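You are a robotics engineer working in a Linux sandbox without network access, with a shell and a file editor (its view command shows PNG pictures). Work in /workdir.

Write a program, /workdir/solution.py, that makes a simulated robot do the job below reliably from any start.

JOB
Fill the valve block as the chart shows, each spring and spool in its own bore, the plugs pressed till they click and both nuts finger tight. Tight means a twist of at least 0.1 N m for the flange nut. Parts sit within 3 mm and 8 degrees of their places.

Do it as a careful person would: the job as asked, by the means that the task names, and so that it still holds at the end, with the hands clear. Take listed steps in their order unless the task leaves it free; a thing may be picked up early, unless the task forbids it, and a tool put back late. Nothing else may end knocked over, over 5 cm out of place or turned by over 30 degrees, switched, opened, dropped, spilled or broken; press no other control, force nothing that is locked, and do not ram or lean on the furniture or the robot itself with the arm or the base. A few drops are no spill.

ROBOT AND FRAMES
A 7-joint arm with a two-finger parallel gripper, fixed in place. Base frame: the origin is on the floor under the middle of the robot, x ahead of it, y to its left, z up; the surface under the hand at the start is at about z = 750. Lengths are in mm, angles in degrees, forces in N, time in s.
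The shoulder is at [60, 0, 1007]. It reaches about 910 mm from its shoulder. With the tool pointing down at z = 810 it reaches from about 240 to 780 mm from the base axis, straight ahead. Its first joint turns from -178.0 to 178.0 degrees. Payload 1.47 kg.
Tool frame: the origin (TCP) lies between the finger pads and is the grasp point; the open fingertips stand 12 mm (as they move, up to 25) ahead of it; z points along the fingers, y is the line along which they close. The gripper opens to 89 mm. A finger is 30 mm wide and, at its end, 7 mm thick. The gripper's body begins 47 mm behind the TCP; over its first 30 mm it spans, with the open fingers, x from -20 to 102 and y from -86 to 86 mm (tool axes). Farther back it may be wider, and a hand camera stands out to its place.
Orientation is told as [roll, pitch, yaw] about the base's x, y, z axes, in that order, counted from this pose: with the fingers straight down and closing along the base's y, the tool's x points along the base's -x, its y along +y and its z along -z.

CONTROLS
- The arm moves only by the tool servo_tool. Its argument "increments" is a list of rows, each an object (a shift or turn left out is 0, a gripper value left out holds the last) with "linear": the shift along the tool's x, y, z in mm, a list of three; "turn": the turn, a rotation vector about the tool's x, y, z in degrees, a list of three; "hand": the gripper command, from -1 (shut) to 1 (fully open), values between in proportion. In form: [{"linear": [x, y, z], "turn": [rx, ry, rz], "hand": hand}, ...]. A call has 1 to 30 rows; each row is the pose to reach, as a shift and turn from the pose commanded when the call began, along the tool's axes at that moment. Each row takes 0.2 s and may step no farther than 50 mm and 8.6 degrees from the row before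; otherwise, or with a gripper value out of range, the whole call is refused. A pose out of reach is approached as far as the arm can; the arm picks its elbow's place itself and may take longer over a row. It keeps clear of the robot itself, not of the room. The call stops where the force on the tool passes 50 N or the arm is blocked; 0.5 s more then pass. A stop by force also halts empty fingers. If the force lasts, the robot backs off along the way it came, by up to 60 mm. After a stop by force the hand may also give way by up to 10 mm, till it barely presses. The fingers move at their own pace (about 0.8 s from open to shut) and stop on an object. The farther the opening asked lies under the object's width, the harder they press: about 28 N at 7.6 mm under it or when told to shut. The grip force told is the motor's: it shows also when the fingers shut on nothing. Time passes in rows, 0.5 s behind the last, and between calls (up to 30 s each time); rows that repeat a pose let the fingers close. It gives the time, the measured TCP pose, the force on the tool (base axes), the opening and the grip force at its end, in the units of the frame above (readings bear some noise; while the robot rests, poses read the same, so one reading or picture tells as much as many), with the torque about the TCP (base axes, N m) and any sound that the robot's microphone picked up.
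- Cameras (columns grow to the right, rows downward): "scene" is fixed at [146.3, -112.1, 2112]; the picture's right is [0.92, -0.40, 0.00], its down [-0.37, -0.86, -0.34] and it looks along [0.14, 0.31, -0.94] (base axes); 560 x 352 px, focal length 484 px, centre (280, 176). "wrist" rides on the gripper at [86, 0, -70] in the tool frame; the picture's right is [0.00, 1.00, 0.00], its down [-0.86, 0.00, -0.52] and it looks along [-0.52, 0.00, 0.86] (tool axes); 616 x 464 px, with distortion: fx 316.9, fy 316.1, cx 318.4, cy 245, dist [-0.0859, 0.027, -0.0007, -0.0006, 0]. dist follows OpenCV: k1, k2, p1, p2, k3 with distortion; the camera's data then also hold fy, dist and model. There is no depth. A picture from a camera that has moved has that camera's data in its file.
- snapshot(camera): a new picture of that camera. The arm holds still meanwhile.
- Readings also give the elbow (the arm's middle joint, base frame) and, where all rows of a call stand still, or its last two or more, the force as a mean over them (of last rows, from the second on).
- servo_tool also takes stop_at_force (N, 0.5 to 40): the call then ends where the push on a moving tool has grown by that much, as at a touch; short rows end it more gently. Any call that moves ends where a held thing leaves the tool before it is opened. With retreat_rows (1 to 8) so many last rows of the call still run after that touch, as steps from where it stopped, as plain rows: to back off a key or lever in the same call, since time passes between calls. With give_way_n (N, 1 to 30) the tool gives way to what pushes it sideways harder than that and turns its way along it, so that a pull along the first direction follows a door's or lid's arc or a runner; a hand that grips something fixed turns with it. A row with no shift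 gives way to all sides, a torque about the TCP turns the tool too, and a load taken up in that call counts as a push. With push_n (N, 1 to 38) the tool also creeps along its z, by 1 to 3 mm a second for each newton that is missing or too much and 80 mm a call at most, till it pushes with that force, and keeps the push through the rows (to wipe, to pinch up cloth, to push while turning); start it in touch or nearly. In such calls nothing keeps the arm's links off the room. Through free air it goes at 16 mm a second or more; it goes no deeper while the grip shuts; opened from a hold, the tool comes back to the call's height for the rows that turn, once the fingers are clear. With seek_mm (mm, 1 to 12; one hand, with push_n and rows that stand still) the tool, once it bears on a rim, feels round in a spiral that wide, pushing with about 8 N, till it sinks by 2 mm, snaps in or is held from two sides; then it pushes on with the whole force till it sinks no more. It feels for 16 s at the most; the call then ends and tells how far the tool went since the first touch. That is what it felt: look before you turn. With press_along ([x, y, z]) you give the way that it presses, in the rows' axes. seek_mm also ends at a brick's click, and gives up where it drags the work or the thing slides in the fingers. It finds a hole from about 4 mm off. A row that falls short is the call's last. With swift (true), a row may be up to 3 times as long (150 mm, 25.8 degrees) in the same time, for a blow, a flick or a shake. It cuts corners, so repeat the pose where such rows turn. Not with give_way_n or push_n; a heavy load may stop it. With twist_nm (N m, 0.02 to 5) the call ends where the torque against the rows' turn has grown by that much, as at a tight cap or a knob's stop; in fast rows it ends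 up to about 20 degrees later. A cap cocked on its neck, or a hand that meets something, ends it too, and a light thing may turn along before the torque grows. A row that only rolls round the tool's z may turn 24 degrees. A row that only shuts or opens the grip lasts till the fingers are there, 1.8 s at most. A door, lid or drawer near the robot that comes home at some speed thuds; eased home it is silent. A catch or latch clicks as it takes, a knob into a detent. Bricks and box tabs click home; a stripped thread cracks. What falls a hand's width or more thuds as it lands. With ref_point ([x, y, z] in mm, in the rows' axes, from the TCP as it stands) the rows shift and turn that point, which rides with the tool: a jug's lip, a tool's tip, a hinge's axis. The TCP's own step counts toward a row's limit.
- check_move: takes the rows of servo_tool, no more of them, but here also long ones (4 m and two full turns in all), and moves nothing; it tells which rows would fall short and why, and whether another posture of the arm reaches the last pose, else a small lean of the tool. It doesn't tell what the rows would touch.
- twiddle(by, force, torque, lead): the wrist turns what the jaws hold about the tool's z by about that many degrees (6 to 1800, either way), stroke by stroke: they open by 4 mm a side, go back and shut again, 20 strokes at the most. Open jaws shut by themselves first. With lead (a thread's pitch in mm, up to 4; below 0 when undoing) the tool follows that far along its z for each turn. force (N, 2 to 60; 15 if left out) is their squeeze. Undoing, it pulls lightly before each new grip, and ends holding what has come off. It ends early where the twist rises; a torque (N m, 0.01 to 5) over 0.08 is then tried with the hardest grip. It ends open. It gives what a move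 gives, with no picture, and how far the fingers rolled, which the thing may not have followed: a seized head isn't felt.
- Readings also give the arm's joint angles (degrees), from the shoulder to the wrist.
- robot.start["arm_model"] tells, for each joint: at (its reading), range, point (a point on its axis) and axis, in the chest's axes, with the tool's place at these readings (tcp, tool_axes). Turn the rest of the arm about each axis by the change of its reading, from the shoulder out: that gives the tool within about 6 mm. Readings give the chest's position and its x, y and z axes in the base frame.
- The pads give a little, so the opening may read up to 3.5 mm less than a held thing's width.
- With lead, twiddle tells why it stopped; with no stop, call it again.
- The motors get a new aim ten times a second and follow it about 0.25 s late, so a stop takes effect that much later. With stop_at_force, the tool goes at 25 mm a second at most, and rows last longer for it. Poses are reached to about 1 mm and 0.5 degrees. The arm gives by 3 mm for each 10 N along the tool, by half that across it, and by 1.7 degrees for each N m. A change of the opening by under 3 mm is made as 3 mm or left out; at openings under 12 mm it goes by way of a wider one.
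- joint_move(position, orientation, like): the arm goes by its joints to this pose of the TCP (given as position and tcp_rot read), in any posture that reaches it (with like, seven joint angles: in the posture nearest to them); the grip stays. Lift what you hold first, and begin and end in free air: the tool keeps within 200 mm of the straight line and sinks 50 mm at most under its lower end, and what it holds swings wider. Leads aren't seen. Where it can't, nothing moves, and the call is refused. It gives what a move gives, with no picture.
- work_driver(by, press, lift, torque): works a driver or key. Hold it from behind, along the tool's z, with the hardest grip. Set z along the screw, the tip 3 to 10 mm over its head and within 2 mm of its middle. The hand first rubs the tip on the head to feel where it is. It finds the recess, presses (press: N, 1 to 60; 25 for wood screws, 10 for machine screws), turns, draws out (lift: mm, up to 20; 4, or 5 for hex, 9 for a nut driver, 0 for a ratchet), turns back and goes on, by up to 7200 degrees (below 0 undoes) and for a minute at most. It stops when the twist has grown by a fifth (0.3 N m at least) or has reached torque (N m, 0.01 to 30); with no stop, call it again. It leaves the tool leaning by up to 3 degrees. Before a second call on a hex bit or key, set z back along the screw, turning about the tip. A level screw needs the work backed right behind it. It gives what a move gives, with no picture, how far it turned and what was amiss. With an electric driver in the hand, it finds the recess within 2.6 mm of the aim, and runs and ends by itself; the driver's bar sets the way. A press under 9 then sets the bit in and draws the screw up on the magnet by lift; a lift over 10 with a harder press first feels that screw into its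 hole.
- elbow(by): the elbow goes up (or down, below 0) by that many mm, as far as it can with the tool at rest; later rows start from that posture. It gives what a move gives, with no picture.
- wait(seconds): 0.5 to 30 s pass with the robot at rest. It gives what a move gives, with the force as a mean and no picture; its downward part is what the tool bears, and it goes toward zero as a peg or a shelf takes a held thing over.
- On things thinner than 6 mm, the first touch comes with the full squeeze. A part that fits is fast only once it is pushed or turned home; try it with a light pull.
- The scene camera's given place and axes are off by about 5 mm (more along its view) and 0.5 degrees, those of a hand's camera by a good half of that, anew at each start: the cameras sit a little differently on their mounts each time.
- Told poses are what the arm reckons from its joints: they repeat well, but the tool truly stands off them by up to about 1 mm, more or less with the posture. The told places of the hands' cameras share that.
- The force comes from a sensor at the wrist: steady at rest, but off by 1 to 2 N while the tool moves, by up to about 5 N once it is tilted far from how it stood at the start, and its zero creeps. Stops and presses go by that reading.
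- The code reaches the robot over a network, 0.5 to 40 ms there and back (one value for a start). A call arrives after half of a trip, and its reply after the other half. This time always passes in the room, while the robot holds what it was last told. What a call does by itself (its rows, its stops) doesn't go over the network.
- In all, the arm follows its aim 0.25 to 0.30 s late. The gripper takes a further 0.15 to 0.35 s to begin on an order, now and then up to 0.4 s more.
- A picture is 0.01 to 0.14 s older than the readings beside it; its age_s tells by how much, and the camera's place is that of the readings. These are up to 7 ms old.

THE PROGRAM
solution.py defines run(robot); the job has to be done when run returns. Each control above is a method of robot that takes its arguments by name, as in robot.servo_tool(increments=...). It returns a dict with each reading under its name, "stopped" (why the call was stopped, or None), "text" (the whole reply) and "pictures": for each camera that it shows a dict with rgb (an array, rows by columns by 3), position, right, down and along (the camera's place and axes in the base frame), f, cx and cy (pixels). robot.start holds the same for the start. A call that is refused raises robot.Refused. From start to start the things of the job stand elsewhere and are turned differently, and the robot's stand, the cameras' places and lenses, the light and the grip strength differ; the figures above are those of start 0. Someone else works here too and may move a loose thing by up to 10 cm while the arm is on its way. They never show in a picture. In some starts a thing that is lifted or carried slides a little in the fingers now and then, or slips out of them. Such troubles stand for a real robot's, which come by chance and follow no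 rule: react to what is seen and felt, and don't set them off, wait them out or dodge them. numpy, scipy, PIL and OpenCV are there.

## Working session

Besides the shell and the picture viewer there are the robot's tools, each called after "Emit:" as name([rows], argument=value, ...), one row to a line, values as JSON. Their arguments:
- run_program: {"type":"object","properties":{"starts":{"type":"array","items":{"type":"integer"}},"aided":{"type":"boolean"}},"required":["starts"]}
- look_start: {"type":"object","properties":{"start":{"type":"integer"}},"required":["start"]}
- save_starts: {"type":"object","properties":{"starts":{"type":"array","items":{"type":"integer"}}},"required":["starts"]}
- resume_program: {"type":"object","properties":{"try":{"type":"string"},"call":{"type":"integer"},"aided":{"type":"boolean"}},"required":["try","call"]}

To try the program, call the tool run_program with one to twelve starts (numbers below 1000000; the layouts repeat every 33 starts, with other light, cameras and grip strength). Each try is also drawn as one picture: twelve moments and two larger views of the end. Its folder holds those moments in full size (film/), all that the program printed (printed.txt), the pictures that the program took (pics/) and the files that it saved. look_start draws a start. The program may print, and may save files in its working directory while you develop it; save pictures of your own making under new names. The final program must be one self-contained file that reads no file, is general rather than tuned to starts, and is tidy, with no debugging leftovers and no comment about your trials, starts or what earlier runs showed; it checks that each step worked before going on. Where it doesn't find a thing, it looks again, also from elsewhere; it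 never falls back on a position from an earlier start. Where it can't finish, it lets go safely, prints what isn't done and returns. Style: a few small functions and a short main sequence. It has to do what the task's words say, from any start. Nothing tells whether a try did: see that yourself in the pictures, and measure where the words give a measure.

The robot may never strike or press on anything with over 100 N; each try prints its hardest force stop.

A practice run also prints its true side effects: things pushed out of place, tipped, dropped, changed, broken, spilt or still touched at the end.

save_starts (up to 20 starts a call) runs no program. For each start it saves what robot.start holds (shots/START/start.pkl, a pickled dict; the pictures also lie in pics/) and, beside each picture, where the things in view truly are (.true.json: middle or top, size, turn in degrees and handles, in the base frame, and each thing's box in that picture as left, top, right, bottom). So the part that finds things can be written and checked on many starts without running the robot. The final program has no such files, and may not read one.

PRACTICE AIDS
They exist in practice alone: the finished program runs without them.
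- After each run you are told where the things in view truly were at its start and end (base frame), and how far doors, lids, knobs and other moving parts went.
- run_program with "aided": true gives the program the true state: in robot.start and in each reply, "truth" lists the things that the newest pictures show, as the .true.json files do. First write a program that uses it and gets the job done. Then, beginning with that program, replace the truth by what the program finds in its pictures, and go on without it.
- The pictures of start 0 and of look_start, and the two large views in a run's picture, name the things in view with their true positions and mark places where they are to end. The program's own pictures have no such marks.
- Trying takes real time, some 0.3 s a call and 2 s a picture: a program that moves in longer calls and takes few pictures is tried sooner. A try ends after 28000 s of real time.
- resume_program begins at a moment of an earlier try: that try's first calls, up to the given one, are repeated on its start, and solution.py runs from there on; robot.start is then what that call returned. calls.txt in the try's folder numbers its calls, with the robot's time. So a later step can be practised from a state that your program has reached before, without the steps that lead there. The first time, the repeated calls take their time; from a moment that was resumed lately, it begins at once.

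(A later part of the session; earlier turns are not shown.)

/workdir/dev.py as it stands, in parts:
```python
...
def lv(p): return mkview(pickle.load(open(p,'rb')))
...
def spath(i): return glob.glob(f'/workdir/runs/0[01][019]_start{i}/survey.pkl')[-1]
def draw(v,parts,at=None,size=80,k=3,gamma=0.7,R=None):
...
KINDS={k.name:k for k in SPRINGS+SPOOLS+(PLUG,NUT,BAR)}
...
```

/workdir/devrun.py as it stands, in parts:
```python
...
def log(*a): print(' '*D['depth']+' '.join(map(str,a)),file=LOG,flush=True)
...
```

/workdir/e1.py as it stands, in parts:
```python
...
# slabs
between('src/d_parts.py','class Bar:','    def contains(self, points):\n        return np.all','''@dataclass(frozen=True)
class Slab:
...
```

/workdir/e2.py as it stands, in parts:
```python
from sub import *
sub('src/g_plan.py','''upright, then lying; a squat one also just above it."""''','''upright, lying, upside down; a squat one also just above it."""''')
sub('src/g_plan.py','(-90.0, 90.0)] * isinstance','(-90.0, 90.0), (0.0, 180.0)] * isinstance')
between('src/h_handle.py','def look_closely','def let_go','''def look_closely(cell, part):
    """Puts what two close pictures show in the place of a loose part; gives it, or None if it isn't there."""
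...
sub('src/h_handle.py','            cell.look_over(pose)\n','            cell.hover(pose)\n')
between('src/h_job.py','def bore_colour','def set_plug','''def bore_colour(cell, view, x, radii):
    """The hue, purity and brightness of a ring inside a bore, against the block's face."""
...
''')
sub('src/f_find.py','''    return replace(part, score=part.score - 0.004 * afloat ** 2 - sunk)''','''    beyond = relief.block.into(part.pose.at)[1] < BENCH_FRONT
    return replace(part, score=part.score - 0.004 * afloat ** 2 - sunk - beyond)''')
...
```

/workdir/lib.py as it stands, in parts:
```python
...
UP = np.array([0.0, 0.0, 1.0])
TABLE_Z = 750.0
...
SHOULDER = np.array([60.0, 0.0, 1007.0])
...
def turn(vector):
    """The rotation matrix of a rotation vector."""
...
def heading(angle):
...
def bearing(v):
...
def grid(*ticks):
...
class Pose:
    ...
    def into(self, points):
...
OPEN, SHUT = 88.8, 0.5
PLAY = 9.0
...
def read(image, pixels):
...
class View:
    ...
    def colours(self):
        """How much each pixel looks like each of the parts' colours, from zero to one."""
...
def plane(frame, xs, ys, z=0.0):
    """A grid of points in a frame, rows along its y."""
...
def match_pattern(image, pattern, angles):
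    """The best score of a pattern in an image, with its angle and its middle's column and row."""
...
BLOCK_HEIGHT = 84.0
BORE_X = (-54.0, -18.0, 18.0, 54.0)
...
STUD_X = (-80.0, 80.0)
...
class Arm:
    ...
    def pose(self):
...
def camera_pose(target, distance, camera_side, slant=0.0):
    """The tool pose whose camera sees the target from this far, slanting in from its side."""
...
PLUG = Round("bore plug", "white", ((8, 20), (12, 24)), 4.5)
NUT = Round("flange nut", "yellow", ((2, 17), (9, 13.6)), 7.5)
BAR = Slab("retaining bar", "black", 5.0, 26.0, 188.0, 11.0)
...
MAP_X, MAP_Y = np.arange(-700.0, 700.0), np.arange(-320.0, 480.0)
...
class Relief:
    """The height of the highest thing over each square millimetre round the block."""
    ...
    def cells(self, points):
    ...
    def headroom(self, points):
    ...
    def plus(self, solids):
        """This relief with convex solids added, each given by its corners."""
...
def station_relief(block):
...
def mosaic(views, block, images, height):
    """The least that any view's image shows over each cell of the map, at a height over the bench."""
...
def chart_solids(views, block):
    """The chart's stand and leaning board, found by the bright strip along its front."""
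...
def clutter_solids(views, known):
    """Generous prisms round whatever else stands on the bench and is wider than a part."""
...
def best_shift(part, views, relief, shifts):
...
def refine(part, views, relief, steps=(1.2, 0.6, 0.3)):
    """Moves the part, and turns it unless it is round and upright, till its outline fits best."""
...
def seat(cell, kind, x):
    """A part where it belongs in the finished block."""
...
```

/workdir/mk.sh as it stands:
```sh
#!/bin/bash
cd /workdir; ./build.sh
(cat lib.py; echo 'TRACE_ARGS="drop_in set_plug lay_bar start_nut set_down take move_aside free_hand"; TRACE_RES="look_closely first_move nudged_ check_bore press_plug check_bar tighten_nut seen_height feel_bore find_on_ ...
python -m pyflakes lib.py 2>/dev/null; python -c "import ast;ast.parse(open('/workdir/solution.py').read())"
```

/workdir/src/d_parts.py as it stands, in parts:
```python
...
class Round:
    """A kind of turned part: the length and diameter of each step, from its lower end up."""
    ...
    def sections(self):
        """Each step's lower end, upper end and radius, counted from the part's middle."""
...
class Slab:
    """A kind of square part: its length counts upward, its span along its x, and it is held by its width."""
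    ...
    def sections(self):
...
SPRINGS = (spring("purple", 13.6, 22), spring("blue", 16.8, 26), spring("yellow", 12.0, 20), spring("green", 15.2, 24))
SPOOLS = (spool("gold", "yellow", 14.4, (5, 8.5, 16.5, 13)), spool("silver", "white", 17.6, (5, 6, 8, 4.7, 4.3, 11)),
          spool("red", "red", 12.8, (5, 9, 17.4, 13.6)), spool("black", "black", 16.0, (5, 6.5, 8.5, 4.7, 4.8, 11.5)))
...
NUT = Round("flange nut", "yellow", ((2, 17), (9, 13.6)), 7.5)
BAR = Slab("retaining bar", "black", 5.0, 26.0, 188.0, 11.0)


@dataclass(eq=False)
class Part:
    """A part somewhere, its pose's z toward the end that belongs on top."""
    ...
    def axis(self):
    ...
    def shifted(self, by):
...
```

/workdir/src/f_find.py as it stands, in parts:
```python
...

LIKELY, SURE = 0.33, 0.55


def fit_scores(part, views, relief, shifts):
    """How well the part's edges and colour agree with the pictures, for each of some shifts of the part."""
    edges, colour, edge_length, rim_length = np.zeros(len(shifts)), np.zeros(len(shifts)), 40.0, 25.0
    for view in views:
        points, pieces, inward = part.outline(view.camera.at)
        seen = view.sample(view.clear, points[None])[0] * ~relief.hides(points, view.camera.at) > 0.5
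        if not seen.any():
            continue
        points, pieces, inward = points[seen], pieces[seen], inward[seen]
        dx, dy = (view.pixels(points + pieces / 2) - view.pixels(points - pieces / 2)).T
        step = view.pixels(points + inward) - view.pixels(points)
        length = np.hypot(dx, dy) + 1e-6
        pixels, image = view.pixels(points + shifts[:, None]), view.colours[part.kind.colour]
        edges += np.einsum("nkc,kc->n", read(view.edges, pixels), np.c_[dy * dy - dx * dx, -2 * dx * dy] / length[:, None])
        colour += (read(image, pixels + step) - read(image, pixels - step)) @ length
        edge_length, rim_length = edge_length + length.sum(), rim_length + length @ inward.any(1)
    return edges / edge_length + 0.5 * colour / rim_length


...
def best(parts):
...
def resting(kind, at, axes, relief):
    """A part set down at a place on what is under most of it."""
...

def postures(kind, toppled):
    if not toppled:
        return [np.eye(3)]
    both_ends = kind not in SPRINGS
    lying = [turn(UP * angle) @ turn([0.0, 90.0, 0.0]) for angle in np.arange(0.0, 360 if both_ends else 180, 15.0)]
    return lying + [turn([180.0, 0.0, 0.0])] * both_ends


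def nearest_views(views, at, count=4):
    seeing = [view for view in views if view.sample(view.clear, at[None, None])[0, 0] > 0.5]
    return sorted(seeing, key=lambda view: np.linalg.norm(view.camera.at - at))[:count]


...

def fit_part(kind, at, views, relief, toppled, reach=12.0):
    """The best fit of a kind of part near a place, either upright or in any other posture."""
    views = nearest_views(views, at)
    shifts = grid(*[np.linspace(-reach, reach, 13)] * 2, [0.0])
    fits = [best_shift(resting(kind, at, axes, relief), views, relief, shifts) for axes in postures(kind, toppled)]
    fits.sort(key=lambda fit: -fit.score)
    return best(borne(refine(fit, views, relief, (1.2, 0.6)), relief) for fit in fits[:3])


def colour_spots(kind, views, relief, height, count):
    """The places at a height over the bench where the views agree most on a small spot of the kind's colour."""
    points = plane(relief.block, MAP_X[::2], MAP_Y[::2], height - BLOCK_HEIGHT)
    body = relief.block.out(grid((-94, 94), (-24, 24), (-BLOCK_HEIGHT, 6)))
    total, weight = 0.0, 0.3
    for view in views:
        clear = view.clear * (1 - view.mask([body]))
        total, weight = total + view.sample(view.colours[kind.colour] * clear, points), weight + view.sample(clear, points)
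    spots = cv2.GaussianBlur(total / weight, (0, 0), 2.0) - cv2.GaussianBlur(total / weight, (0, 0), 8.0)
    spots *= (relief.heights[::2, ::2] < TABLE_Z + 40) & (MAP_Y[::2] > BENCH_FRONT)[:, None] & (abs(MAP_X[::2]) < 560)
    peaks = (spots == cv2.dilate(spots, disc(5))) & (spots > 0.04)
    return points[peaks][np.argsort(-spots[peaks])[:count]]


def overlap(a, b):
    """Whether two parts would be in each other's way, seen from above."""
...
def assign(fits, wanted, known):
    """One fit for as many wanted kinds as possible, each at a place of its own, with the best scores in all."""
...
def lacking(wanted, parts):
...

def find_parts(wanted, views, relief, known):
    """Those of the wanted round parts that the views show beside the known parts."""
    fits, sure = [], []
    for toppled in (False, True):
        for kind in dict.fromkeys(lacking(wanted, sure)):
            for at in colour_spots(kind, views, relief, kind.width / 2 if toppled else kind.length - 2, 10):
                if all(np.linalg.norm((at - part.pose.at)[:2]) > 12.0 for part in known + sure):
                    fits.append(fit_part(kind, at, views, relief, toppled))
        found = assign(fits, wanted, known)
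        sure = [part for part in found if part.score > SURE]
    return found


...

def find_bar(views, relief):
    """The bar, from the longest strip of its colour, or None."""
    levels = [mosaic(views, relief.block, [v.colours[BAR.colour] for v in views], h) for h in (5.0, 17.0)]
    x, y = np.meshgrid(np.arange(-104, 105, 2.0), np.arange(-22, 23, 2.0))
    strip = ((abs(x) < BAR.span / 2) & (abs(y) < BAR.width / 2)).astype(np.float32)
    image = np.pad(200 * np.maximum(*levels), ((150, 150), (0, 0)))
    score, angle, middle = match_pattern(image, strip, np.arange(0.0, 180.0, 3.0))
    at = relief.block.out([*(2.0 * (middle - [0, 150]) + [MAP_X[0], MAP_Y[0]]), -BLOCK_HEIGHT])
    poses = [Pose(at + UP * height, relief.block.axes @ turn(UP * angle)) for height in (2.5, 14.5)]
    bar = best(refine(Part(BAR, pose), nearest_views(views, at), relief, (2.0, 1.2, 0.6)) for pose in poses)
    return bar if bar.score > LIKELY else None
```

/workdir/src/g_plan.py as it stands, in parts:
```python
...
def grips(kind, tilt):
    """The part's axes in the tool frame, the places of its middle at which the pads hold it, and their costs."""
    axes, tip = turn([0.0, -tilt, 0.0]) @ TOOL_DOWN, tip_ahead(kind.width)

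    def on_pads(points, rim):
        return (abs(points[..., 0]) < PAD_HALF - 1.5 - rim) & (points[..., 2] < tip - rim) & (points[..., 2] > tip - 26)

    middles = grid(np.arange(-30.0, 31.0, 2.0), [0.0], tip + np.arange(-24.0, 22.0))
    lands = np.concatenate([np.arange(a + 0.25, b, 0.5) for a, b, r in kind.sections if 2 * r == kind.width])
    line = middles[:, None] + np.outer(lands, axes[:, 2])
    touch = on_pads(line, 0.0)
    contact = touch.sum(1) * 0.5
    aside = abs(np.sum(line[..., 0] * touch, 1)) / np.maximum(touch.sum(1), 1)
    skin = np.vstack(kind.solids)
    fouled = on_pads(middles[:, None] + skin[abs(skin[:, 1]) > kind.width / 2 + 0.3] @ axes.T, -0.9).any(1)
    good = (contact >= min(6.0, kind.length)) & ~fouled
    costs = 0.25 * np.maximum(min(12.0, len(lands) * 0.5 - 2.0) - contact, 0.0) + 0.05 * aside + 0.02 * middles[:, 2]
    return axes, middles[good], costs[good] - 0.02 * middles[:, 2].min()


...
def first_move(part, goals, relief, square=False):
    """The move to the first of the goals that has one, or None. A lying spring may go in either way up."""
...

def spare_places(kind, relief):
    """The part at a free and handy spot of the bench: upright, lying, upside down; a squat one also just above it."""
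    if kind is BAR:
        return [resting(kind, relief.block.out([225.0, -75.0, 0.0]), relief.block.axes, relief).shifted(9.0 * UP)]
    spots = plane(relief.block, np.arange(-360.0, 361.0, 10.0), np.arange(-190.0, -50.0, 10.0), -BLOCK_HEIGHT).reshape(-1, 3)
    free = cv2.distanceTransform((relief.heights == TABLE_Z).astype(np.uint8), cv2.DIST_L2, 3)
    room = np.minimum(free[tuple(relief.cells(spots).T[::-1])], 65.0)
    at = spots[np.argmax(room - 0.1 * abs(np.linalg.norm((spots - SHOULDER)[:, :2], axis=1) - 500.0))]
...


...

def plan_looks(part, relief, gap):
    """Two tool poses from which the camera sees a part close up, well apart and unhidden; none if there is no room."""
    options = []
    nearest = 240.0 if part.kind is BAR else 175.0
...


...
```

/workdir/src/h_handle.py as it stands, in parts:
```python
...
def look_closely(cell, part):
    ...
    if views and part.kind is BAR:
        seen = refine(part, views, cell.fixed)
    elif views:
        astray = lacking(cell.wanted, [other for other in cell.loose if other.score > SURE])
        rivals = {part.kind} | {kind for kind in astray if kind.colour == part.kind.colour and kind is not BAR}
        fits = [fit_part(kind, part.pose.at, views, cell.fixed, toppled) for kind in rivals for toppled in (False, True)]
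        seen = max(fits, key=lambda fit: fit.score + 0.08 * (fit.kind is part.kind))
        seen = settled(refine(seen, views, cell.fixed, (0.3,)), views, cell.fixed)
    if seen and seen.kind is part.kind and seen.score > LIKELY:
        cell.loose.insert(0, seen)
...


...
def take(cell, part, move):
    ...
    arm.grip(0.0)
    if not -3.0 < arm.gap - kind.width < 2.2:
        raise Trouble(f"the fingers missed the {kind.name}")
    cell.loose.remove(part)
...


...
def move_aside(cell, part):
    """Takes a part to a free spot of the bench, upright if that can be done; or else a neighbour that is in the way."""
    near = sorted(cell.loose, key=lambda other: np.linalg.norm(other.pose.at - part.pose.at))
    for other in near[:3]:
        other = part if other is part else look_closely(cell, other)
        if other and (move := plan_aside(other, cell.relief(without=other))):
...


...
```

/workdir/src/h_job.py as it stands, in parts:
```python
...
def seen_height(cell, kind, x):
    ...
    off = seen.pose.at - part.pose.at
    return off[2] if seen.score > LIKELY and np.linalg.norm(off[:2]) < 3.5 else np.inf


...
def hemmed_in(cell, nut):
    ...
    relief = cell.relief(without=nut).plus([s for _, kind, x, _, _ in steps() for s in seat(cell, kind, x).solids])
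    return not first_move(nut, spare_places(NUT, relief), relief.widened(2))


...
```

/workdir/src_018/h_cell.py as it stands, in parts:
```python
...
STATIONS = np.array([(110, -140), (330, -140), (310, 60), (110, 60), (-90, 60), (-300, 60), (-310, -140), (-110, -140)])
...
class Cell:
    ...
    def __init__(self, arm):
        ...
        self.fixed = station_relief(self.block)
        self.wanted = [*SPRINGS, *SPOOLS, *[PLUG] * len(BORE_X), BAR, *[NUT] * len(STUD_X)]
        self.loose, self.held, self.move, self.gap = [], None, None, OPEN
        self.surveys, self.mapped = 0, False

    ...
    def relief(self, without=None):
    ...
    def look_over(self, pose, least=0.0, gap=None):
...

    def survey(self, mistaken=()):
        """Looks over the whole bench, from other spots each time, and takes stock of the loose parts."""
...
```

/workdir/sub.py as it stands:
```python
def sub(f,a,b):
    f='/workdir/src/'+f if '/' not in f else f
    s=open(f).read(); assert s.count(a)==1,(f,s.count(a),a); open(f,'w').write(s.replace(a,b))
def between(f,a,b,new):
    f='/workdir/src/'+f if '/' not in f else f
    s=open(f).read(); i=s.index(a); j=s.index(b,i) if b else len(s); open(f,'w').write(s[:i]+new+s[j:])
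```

View /workdir/viz/m.png

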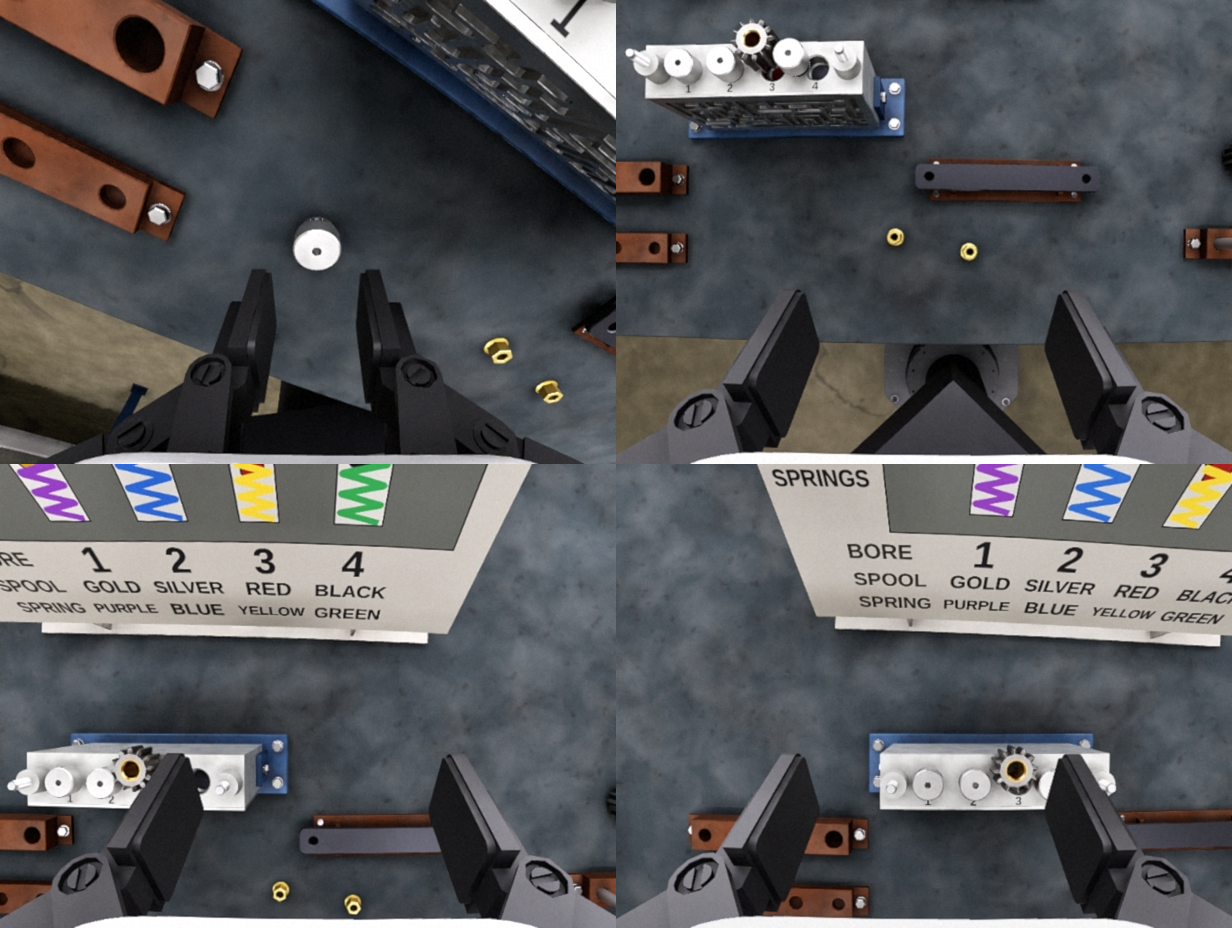

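```bash
cd /workdir && cat > t25.py <<'E'
from dev import *
import re
from collections import defaultdict
S=defaultdict(list)
for f in glob.glob('runs/01[6-9]_start*/log.txt'):
    for l in open(f):
        m=re.search(r'look_closely -> <(\w+ \w+) \[.*?\] ax(\S+) s(\S+) err\[(.*?)\]t(\d+)',l)
        if m:
            e=np.abs(np.array(m.group(4).split(),float)).max()
            S[(m.group(1),'up' if float(m.group(2))>.9 else 'other','ok' if e<4 else 'BAD')].append(float(m.group(3)))
for k in sorted(S): print(*k,len(S[k]),sorted(S[k])[:4],max(S[k]))
class C: pass
out=defaultdict(list)
for d in sorted(glob.glob('runs/01[89]_start*')):
    b,H=pickle.load(open(d+'/map.pkl','rb'));c=C();c.block=Pose(**b);R=Relief(c.block,H.astype(np.float32))
    ns=[];cur=None
    for l in open(d+'/log.txt'):
        if m:=re.match(r' *look (\d+)',l): ns.append(int(m.group(1)))
        if m:=re.match(r'(lay_bar|start_nut)\( (\w+ \w+) (\S+)\)',l): cur=KINDS[m.group(2)],float(m.group(3))
        if 'in block' in l: inb=cur and cur[0].name[:9] in l
        if m:=re.match(r' *seen_height -> (\S+)',l):
            vs=[lv(f'{d}/v{n:03d}.pkl') for n in ns[-2:]];p=seat(c,*cur)
            R=station_relief(c.block).plus([s for x in BORE_X for s in seat(c,PLUG,x).solids]+(seat(c,BAR,0).solids if cur[0] is NUT else []))
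            s=refine(best_shift(p,vs,R,np.outer(np.arange(10.0),UP)),vs,R)
            out[cur[0].name,inb].append(round(float(s.score),2))
for k,v in out.items(): print(k,sorted(v))
E
python t25.py
```

```text
black spool other ok 10 [0.36, 0.38, 0.42, 0.44] 0.59
black spool up ok 25 [0.61, 0.62, 0.62, 0.63] 0.78
blue spring other ok 6 [0.67, 0.69, 0.73, 0.73] 0.77
blue spring up ok 26 [0.62, 0.67, 0.67, 0.72] 0.91
bore plug other ok 8 [0.51, 0.53, 0.56, 0.57] 0.77
bore plug up BAD 3 [0.36, 0.38, 0.45] 0.45
bore plug up ok 94 [0.68, 0.75, 0.75, 0.76] 1.13
flange nut other ok 13 [0.67, 0.7, 0.7, 0.71] 0.78
flange nut up ok 64 [0.65, 0.65, 0.66, 0.66] 0.89
gold spool other ok 7 [0.36, 0.65, 0.77, 0.78] 0.87
gold spool up ok 30 [0.71, 0.72, 0.73, 0.76] 1.0
green spring other ok 6 [0.6, 0.62, 0.63, 0.67] 0.75
green spring up ok 22 [0.72, 0.73, 0.74, 0.77] 0.91
purple spring other ok 9 [0.66, 0.68, 0.69, 0.69] 0.77
purple spring up ok 29 [0.71, 0.74, 0.75, 0.75] 0.93
red spool other ok 5 [0.68, 0.69, 0.72, 0.73] 0.76
red spool up ok 25 [0.62, 0.79, 0.83, 0.83] 0.99
retaining bar up ok 43 [0.86, 0.86, 0.89, 0.9] 1.13
silver spool other ok 4 [0.47, 0.54, 0.55, 0.57] 0.57
silver spool up ok 26 [0.69, 0.7, 0.71, 0.71] 0.9
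yellow spring other ok 15 [0.66, 0.67, 0.68, 0.69] 0.9
yellow spring up ok 24 [0.68, 0.68, 0.69, 0.69] 0.89
('retaining bar', True) [0.89, 0.89, 0.89, 0.9, 0.93, 0.93, 0.94, 0.95, 0.98, 1.0, 1.01, 1.02, 1.06]
('flange nut', True) [0.57, 0.62, 0.63, 0.64, 0.65, 0.65, 0.66, 0.66, 0.66, 0.67, 0.68, 0.68, 0.68, 0.68, 0.69, 0.69, 0.7, 0.7, 0.7, 0.71, 0.71, 0.71, 0.71, 0.71, 0.71, 0.72, 0.72, 0.72, 0.73, 0.73, 0.73, 0.74, 0.74, 0.75, 0.75, 0.75, 0.75, 0.75, 0.76, 0.76, 0.76, 0.77, 0.77, 0.78, 0.78, 0.78, 0.78, 0.8, 0.8, 0.81, 0.81, 0.82, 0.84, 0.85]
('flange nut', False) [0.13, 0.13, 0.13, 0.14, 0.14, 0.14, 0.15, 0.17]
('retaining bar', False) [0.15, 0.16, 0.16, 0.17, 0.17, 0.19, 0.22, 0.35]
```

```bash
cd /workdir && cat > e3.py <<'E'
from sub import *
# finding
between('f_find.py','def postures','def nearest_views','''def postures(kind, pitches):
    """A part's axes when it is tipped from upright by these angles, to any side."""
    pitches = [pitch for pitch in pitches if pitch <= 90 or kind not in SPRINGS]
    return [turn(UP * yaw) @ turn([0.0, pitch, 0.0]) for pitch in pitches
            for yaw in np.arange(0.0, 360.0, 15.0 if pitch == 90 else 30.0 if pitch % 180 else 360.0)]


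''')
sub('f_find.py','LIKELY, SURE = 0.33, 0.55\n','LIKELY, SURE = 0.33, 0.55\nUPRIGHT, TOPPLED, LEANING = (0,), (90, 180), (25, 55, 125, 155)\n')
sub('f_find.py','''def fit_part(kind, at, views, relief, toppled, reach=12.0):
    """The best fit of a kind of part near a place, either upright or in any other posture."""''','''def fit_part(kind, at, views, relief, pitches):
    """The best fit of a kind of part near a place, tipped by about one of these angles."""''')
sub('f_find.py','np.linspace(-reach, reach, 13)','np.linspace(-12.0, 12.0, 13)')
sub('f_find.py','postures(kind, toppled)]','postures(kind, pitches)]')
between('f_find.py','def find_parts','def find_bar','''def find_parts(wanted, views, relief, known, scenery):
    """Those of the wanted round parts that the views show beside the known parts and the scenery."""
    fits, sure = [], []
    for pitches in (UPRIGHT, TOPPLED, LEANING):
        for kind in dict.fromkeys(lacking(wanted, sure)):
            spots = colour_spots(kind, views, relief, {UPRIGHT: kind.length - 2, TOPPLED: kind.width / 2}.get(pitches, 15.0))
            fits += itertools.filterfalse(scenery, (fit_part(kind, at, views, relief, pitches) for at in spots if all(
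                np.linalg.norm((at - part.pose.at)[:2]) > 12.0 for part in known + sure)))
        found = assign(fits, wanted, known)
        sure = [part for part in found if part.score > SURE]
    return found


def find_on_block(kind, views, relief):
    """The best fit of a kind of part anywhere on the block's top."""
    spots = relief.block.out(grid(np.arange(-84.0, 85.0, 21.0), (-10.0, 10.0), [0.0]))
    return best(fit_part(kind, at, views, relief, pitches) for at in spots for pitches in (UPRIGHT, TOPPLED))


''')
sub('f_find.py','def colour_spots(kind, views, relief, height, count):','def colour_spots(kind, views, relief, height):')
sub('f_find.py','[np.argsort(-spots[peaks])[:count]]','[np.argsort(-spots[peaks])[:10]]')
between('f_find.py','def find_bar',None,'''def fit_bar(views, relief, height):
    """The best fit of the bar to the longest strip of its colour at about a height over the bench."""
    x, y = np.meshgrid(np.arange(-104, 105, 2.0), np.arange(-22, 23, 2.0))
    strip = ((abs(x) < BAR.span / 2) & (abs(y) < BAR.width / 2)).astype(np.float32)
    image = mosaic(views, relief.block, [view.colours[BAR.colour] for view in views], height + BAR.length / 2)
    _, angle, middle = match_pattern(np.pad(200 * image, ((150, 150), (0, 0))), strip, np.arange(0.0, 180.0, 3.0))
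    at = relief.block.out([*(2.0 * (middle - [0, 150]) + [MAP_X[0], MAP_Y[0]]), height - BLOCK_HEIGHT])
    bar = Part(BAR, Pose(at, relief.block.axes @ turn(UP * angle)))
    return refine(bar, nearest_views(views, at), relief, (2.0, 1.2, 0.6))


def find_bar(views, relief):
    """The bar, on its stand, on the bench or on the block, or None."""
    fits = (fit_bar(views, relief, height) for height in (14.5, 2.5, BLOCK_HEIGHT + 15.0))
    return next((bar for bar in fits if bar.score > SURE), None)
''')
# cell
sub('h_cell.py','''        self.wanted = [*SPRINGS, *SPOOLS, *[PLUG] * len(BORE_X), BAR, *[NUT] * len(STUD_X)]
''','''        self.wanted = list(PARTS)
''')
sub('h_cell.py','self.surveys, self.mapped = 0, False','self.surveys, self.first_views, self.first_parts = 0, [], []')
between('h_cell.py','    def survey',None,'''    def scenery(self, fit):
        """Whether the first pictures show the same thing there, while all parts of its kind were seen elsewhere."""
        sure = [part for part in self.first_parts if part.score > SURE]
        if fit.kind in lacking(PARTS, sure) or any(overlap(fit, part) for part in self.first_parts):
            return False
        before = fit_scores(fit, nearest_views(self.first_views, fit.pose.at), self.fixed, np.zeros((1, 3)))
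        return before[0] > 0.6 * fit.score

    def survey(self, mistaken=()):
        """Looks over the whole bench, from other spots each time, and takes stock of the loose parts."""
        shift = 40.0 * heading(135.0 * self.surveys)[:2] * (self.surveys > 0)
        spots = self.block.out(np.c_[STATIONS + shift, np.full(len(STATIONS), -BLOCK_HEIGHT)])
        views = [self.look_over(camera_pose(spot, 330.0, self.back), gap=OPEN) for spot in spots]
        if not self.surveys:
            self.fixed = self.fixed.plus(chart_solids(views, self.block))
            self.fixed = self.fixed.plus(clutter_solids(views, self.fixed))
        bars = list(filter(None, [find_bar(views, self.fixed)])) if BAR in self.wanted else []
        kinds = [kind for kind in self.wanted if kind is not BAR]
        self.loose = bars + find_parts(kinds, views, self.fixed, bars + list(mistaken), self.scenery)
        strays = [find_on_block(kind, views, self.fixed) for kind in set(lacking(kinds, self.loose))]
        self.loose += [part for part in strays if part.score > SURE - 0.1]
        if not self.surveys:
            self.first_views, self.first_parts = views, list(self.loose)
        self.surveys += 1
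''')
sub('d_parts.py','188.0, 11.0)\n','188.0, 11.0)\nPARTS = (*SPRINGS, *SPOOLS, *[PLUG] * len(BORE_X), BAR, *[NUT] * len(STUD_X))\n')
# planning
sub('g_plan.py','contact >= min(6.0, kind.length)','contact >= min(6.0, 0.55 * kind.length)')
between('g_plan.py','def spare_places','def plan_looks','''def spare_spot(relief):
    """A free and handy spot of the bench."""
    spots = plane(relief.block, np.arange(-360.0, 361.0, 10.0), np.arange(-190.0, -50.0, 10.0), -BLOCK_HEIGHT).reshape(-1, 3)
    free = cv2.distanceTransform((relief.heights == TABLE_Z).astype(np.uint8), cv2.DIST_L2, 3)
    room = np.minimum(free[tuple(relief.cells(spots).T[::-1])], 65.0)
    return spots[np.argmax(room - 0.1 * abs(np.linalg.norm((spots - SHOULDER)[:, :2], axis=1) - 500.0))]


def spare_places(kind, relief, pitch):
    """The part at a spare spot, tipped so far from upright; a squat one may also be let go a little above it."""
    if kind is BAR:
        return [resting(kind, relief.block.out([225.0, -75.0, 0.0]), relief.block.axes, relief).shifted(9.0 * UP)]
    at, drops = spare_spot(relief), (0.0, 5.0, 10.0, 15.0) if kind.length < kind.width else (0.0,)
    yaws = bearing(SHOULDER - at) + np.array([0.0, 90.0, -90.0] if pitch % 180 else [90.0])
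    return [resting(kind, at, turn(UP * yaw) @ turn([0.0, pitch, 0.0]), relief).shifted(drop * UP)
            for drop in drops for yaw in yaws]


def plan_aside(part, relief):
    """A move that takes a part to a spare place, as nearly upright as can be, or None. A toppled part may be
    held by its widest rim, or end to end: plain shapes stand in for it then."""
    kind, rim = part.kind, 2 * part.kind.sections[:, 2].max()
    shape = Part(Round(kind.name, kind.colour, ((kind.length, rim),)), part.pose) if rim > kind.width and part.axis[2] < 0.99 else part
    options = [(shape, pitch) for pitch in ((0,) if kind is BAR else (0, 20, 90, 180) if kind.length < kind.width else (0, 90, 180))]
    if abs(part.axis[2]) < 0.3:
        across = Pose(part.pose.at, turn(UP * (bearing(part.axis) + 90.0)))
        options.insert(-1, (Part(Slab(kind.name, kind.colour, rim, kind.length, rim), across), 0))
    moves = (first_move(shape, spare_places(shape.kind, relief, pitch), relief) for shape, pitch in options)
    return next(filter(None, moves), None)


''')
sub('h_job.py','spare_places(NUT, relief)','spare_places(NUT, relief, 0)')
# handling
sub('h_handle.py','''        fits = [fit_part(kind, part.pose.at, views, cell.fixed, toppled) for kind in rivals for toppled in (False, True)]
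''','''        fits = [fit_part(kind, part.pose.at, views, cell.fixed, pitches)
                for kind in rivals for pitches in (UPRIGHT, TOPPLED, LEANING)]
''')
sub('h_handle.py','''        seen = refine(part, views, cell.fixed)
''','''        seen = refine(part, views, cell.fixed)
        seen = replace(seen, pose=seen.pose.shifted(-UP * np.clip(cell.fixed.headroom(seen.points), -1.0, 1.0)))
''')
sub('h_handle.py','seen.kind is part.kind and seen.score > LIKELY:','seen.kind is part.kind and seen.score > (SURE - 0.05 if seen.axis[2] > 0.99 else LIKELY):')
sub('h_handle.py','''    if not -3.0 < arm.gap - kind.width < 2.2:
''','''    if not min(kind.width, part.kind.width) - 3.0 < arm.gap < kind.width + 2.2:
        cell.gap = max(cell.gap, min(round(arm.gap) + PLAY, OPEN))
''')
sub('h_handle.py','''    near = sorted(cell.loose, key=lambda other: np.linalg.norm(other.pose.at - part.pose.at))
    for other in near[:3]:
''','''    distances = {other: np.linalg.norm(other.pose.at - part.pose.at) for other in cell.loose}
    for other in sorted((other for other in distances if distances[other] < 60.0), key=distances.get):
''')
sub('h_job.py','return off[2] if seen.score > LIKELY and','return off[2] if seen.score > (SURE if kind is BAR else LIKELY) and')
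E
python e3.py && ./mk.sh chaos.py && cat t8.py | head -30
```

```text
from dev import *
import time,sys
from multiprocessing import Pool
cv2.setNumThreads(1)
W=[*SPRINGS,*SPOOLS,*[PLUG]*4,NUT,NUT]
def job(i):
    vs,b,T=survey(spath(i));t0=time.time();vs=vs[4:]+vs[:1]
    R=station_relief(b);R=R.plus(chart_solids(vs,b))
    R=R.plus(clutter_solids(vs,R));bar=find_bar(vs,R);F=[bar]+find_parts(W,vs,R,[bar])
    o=[]
    for f in F:
        t=min([t for t in T if t['name']==f.kind.name],key=lambda t:np.linalg.norm(f.pose.at-t['centre']))
        d=f.pose.at-t['centre'];tilt=np.degrees(np.arccos(f.axis[2].clip(-1,1)))
        if np.linalg.norm(d[:2])>3 or abs(d[2])>4 or abs(tilt-t['tilt'])>5 or f.score<0.55 or tilt>5: o.append(f"{f.kind.name} s{f.score:.2f} d{d.round(1)} tilt{tilt:.0f}/{t['tilt']} yaw{bearing(b.axes.T@f.axis):.0f}")
    pickle.dump((b,F,R.heights),open(f'viz/found{i}.pkl','wb'))
    return f"{i} n{len(F)} {time.time()-t0:.0f}s "+'; '.join(o)
if __name__=='__main__':
    for r in Pool(2).map(job,[int(a) for a in sys.argv[1:]] or range(33),1): print(r)
```

```bash
cd /workdir && python - <<'E'
from sub import *
sub('h_cell.py','''        """Whether the first pictures show the same thing there, while all parts of its kind were seen elsewhere."""''','''        """Whether a middling fit is of a thing that was there while all parts of its kind were seen elsewhere."""''')
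sub('h_cell.py','''        if fit.kind in lacking(PARTS, sure) or any(''','''        if fit.score > SURE + 0.1 or fit.kind in lacking(PARTS, sure) or any(''')
E
./mk.sh chaos.py; sed -i 's/find_parts(W,vs,R,\[bar\])/find_parts(W,vs,R,[bar],lambda f:False)/; s/    pickle.dump((b,F.*//' t8.py; export OMP_NUM_THREADS=1 OPENBLAS_NUM_THREADS=1; time python t8.py | cut -c1-200; grep -nE "look [0-9]+|survey|<gold" runs/019_start15/log.txt | sed -n '28,42p' | cut -c1-60
```

```text
0 n15 4s 
1 n15 4s 
2 n15 6s yellow spring s0.45 d[-0.4 -0.6 -1.2] tilt0/0 yaw0
3 n15 13s black spool s0.49 d[391.7 114.   12.2] tilt151/90 yaw15
4 n15 4s 
5 n15 4s 
6 n15 10s blue spring s0.52 d[-0.2  0.5 -0.2] tilt92/90 yaw86
7 n15 4s 
8 n15 4s 
9 n15 4s 
10 n15 4s 
11 n15 4s 
12 n15 15s purple spring s0.80 d[ 0.3 -0.6 -1.4] tilt88/90 yaw120; black spool s0.37 d[0.4 0.  0. ] tilt92/90 yaw88
13 n15 4s 
14 n15 14s black spool s0.52 d[ 0.3  0.7 -0.6] tilt90/90 yaw160
15 n15 5s green spring s0.52 d[-0.2  0.3  1.8] tilt0/0 yaw0
16 n15 15s silver spool s0.59 d[-1.2  0.9 -0.8] tilt90/90 yaw-178; black spool s0.52 d[-0.1  0.3 -1.3] tilt0/0 yaw0
17 n15 4s 
18 n15 4s purple spring s0.80 d[-0.4  0.7 -2. ] tilt94/90 yaw28
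19 n15 4s 
20 n15 4s 
21 n15 14s black spool s0.45 d[ 0.8 -0.2 -2.4] tilt92/90 yaw4
22 n15 4s purple spring s0.81 d[ 0.5  0.7 -1.4] tilt90/90 yaw-32
23 n15 13s black spool s0.52 d[-0.3  0.6 -0.6] tilt94/90 yaw180
24 n15 4s 
25 n15 4s purple spring s0.77 d[-0.6  0.5 -2. ] tilt90/90 yaw120
26 n15 4s 
27 n15 5s gold spool s0.69 d[ 1.2 -0.3  1.4] tilt90/90 yaw101
28 n15 4s 
29 n15 4s 
30 n15 4s 
31 n15 5s green spring s0.69 d[-0.9  0.8 -1. ] tilt83/90 yaw-173
32 n15 4s 
74: look 24  j [ 8 -2 51 42]
79: survey [ 1.39 -2.55 -2.34  0.03 -0.11 -0.02  2.02] [509.
80:  look 25  j [ 10 -19  38  50]
81:  look 26  j [-25 -30  44  11]
83:  look 27  j [-19  -6  19   1]
84:  look 28  j [  3 -25  26  41]
85:  look 29  j [ 12 -37  42  66]
86:  look 30  j [ 11 -37  72  65]
87:  look 31  j [ 13 -40  66  89]
88:  look 32  j [ 11 -37  48  85]
89:  find_on_block -> <gold spool [-12.   -6.9  12. ] ax-0.1
103: survey [ 1.39 -2.55 -2.34  0.03 -0.11 -0.02  2.02] [509
104:  look 33  j [ -2 -30  57  62]
105:  look 34  j [-36 -47  78  17]
107:  look 35  j [  5  16  23 -20]
real	1m40.387s
user	3m18.076s
sys	0m0.685s
```

```bash
cd /workdir && cat > t26.py <<'E'
from dev import *
W=[*SPRINGS,*SPOOLS,*[PLUG]*4,NUT,NUT]
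vs,b,T=survey(spath(3));vs=vs[4:]+vs[:1]
R=station_relief(b);R=R.plus(chart_solids(vs,b));R=R.plus(clutter_solids(vs,R));bar=find_bar(vs,R)
F=find_parts(W,vs,R,[bar],lambda f:False);f=[p for p in F if p.kind is SPOOLS[3]][0];print(b.into(f.pose.at),f.score)
ims=[draw(v,[f],size=80,k=3) for v in nearest_views(vs,f.pose.at)]
d='runs/019_start15';bb,H=pickle.load(open(d+'/map.pkl','rb'));blk=Pose(**bb);R=Relief(blk,H.astype(np.float32))
vs=[lv(f'{d}/v{n:03d}.pkl') for n in range(25,33)]
bar=find_bar(vs,R);F=find_parts(W[1:],vs,R,[bar],lambda f:False);f=[p for p in F if p.kind is SPOOLS[0]]
print(len(F),[(blk.into(p.pose.at),p.axis,p.score) for p in f])
p=Part(SPOOLS[0],Pose(blk.out([-34,-38,-62.5]),np.eye(3)))
ims2=[draw(v,f or [p],size=80,k=3) for v in nearest_views(vs,p.pose.at)]
cv2.imwrite('viz/m.png',np.vstack([np.hstack(ims),np.hstack(ims2)]))
E
python t26.py
```

```text
[147.899 306.242 -61.888] 0.4899993434666982
13 [(array([-34.592, -37.999, -62.528]), array([ 0.388, -0.069,  0.919]), np.float64(0.7562271338246305))]Traceback (most recent call last):
  File "/workdir/t26.py", line 13, in <module>
    cv2.imwrite('viz/m.png',np.vstack([np.hstack(ims),np.hstack(ims2)]))
                            ~~~~~~~~~^^^^^^^^^^^^^^^^^^^^^^^^^^^^^^^^^^
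    return _nx.concatenate(arrs, 0, dtype=dtype, casting=casting)
           ~~~~~~~~~~~~~~~^^^^^^^^^^^^^^^^^^^^^^^^^^^^^^^^^^^^^^^
ValueError: all the input array dimensions except for the concatenation axis must match exactly, but along dimension 1, the array at index 0 has size 729 and the array at index 1 has size 972
```

View /workdir/viz/m.png

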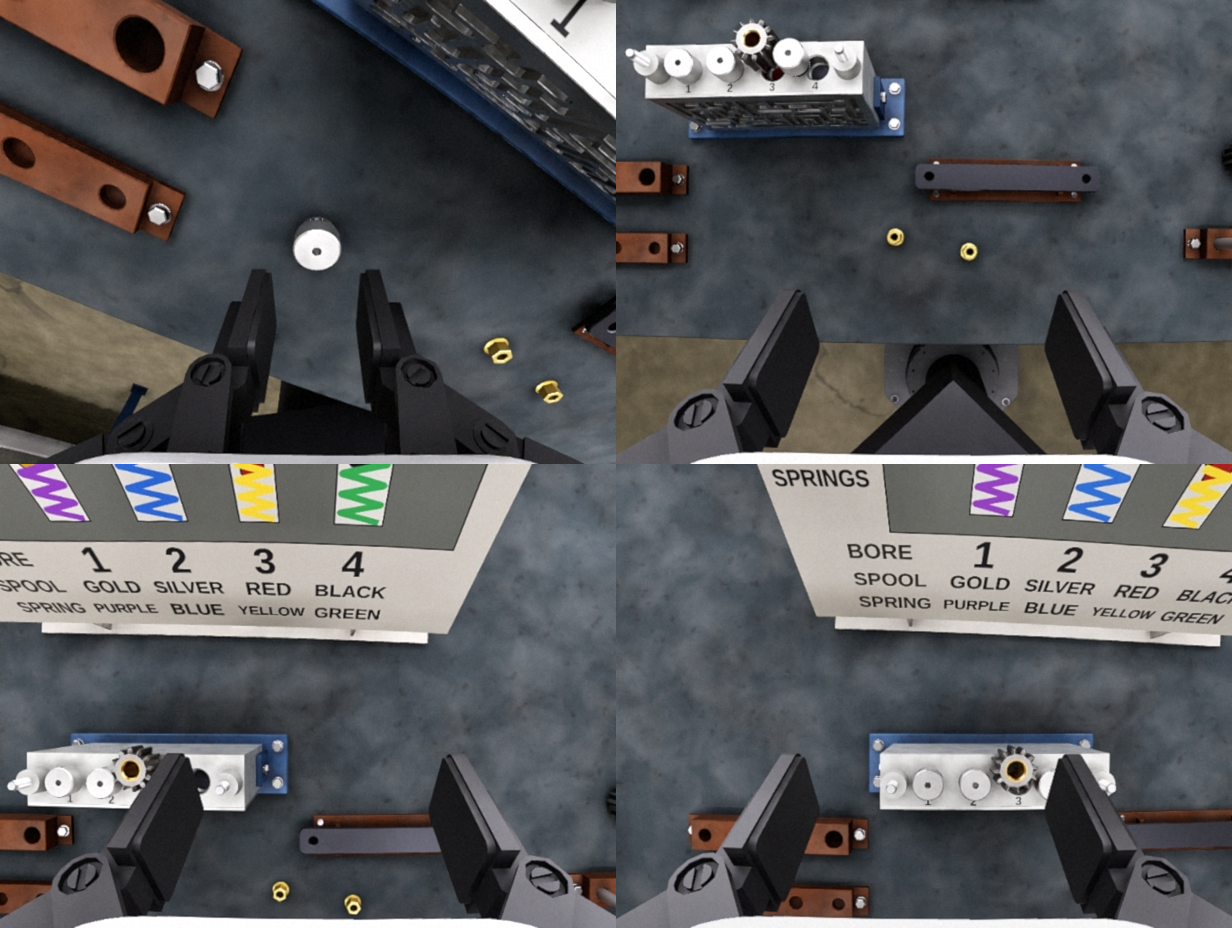

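```bash
cd /workdir && sed -i 's/np.vstack(\[np.hstack(ims),np.hstack(ims2)\])/np.hstack(ims[:2]+ims2[:2])/; s/^ims=\[draw(v,\[f\],size=80,k=3)/ims=[draw(v,[f],size=242,k=1)/' t26.py && python t26.py
```

```text
[147.899 306.242 -61.888] 0.4899993434666982
13 [(array([-34.592, -37.999, -62.528]), array([ 0.388, -0.069,  0.919]), np.float64(0.7562271338246305))]
```

View /workdir/viz/m.png

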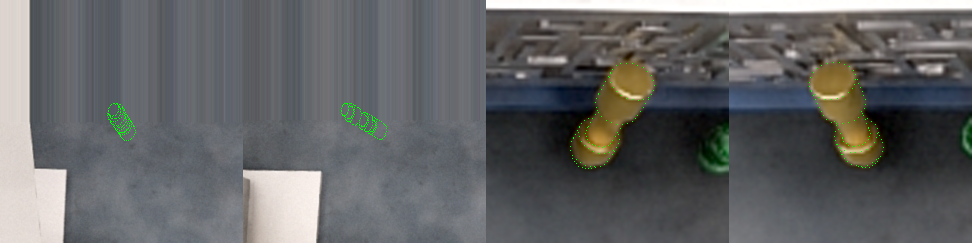

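```bash
cd /workdir && python - <<'E'
from sub import *
sub('f_find.py','''        colour += (read(image, pixels + step) - read(image, pixels - step)) @ length
''','''        colour += ((read(image, pixels + step) - read(image, pixels - step)) * read(view.clear, pixels - step)) @ length
''')
E
./mk.sh chaos.py; export OMP_NUM_THREADS=1 OPENBLAS_NUM_THREADS=1; python t8.py 2 3 6 12 14 21 23 | cut -c1-200
```

```text
2 n15 5s yellow spring s0.45 d[-0.4 -0.6 -1.2] tilt0/0 yaw0
3 n15 13s black spool s0.49 d[391.7 114.   12.2] tilt151/90 yaw15
6 n15 9s blue spring s0.52 d[-0.2  0.5 -0.2] tilt92/90 yaw86
12 n15 15s purple spring s0.80 d[ 0.3 -0.6 -1.4] tilt88/90 yaw120; black spool s0.37 d[0.4 0.  0. ] tilt92/90 yaw88
14 n15 14s black spool s0.50 d[ 0.3  0.7 -1.2] tilt90/90 yaw160
21 n15 15s black spool s0.45 d[ 0.8 -0.2 -2.4] tilt92/90 yaw4
23 n15 14s black spool s0.51 d[-0.3  1.2 -1.8] tilt90/90 yaw-178
```

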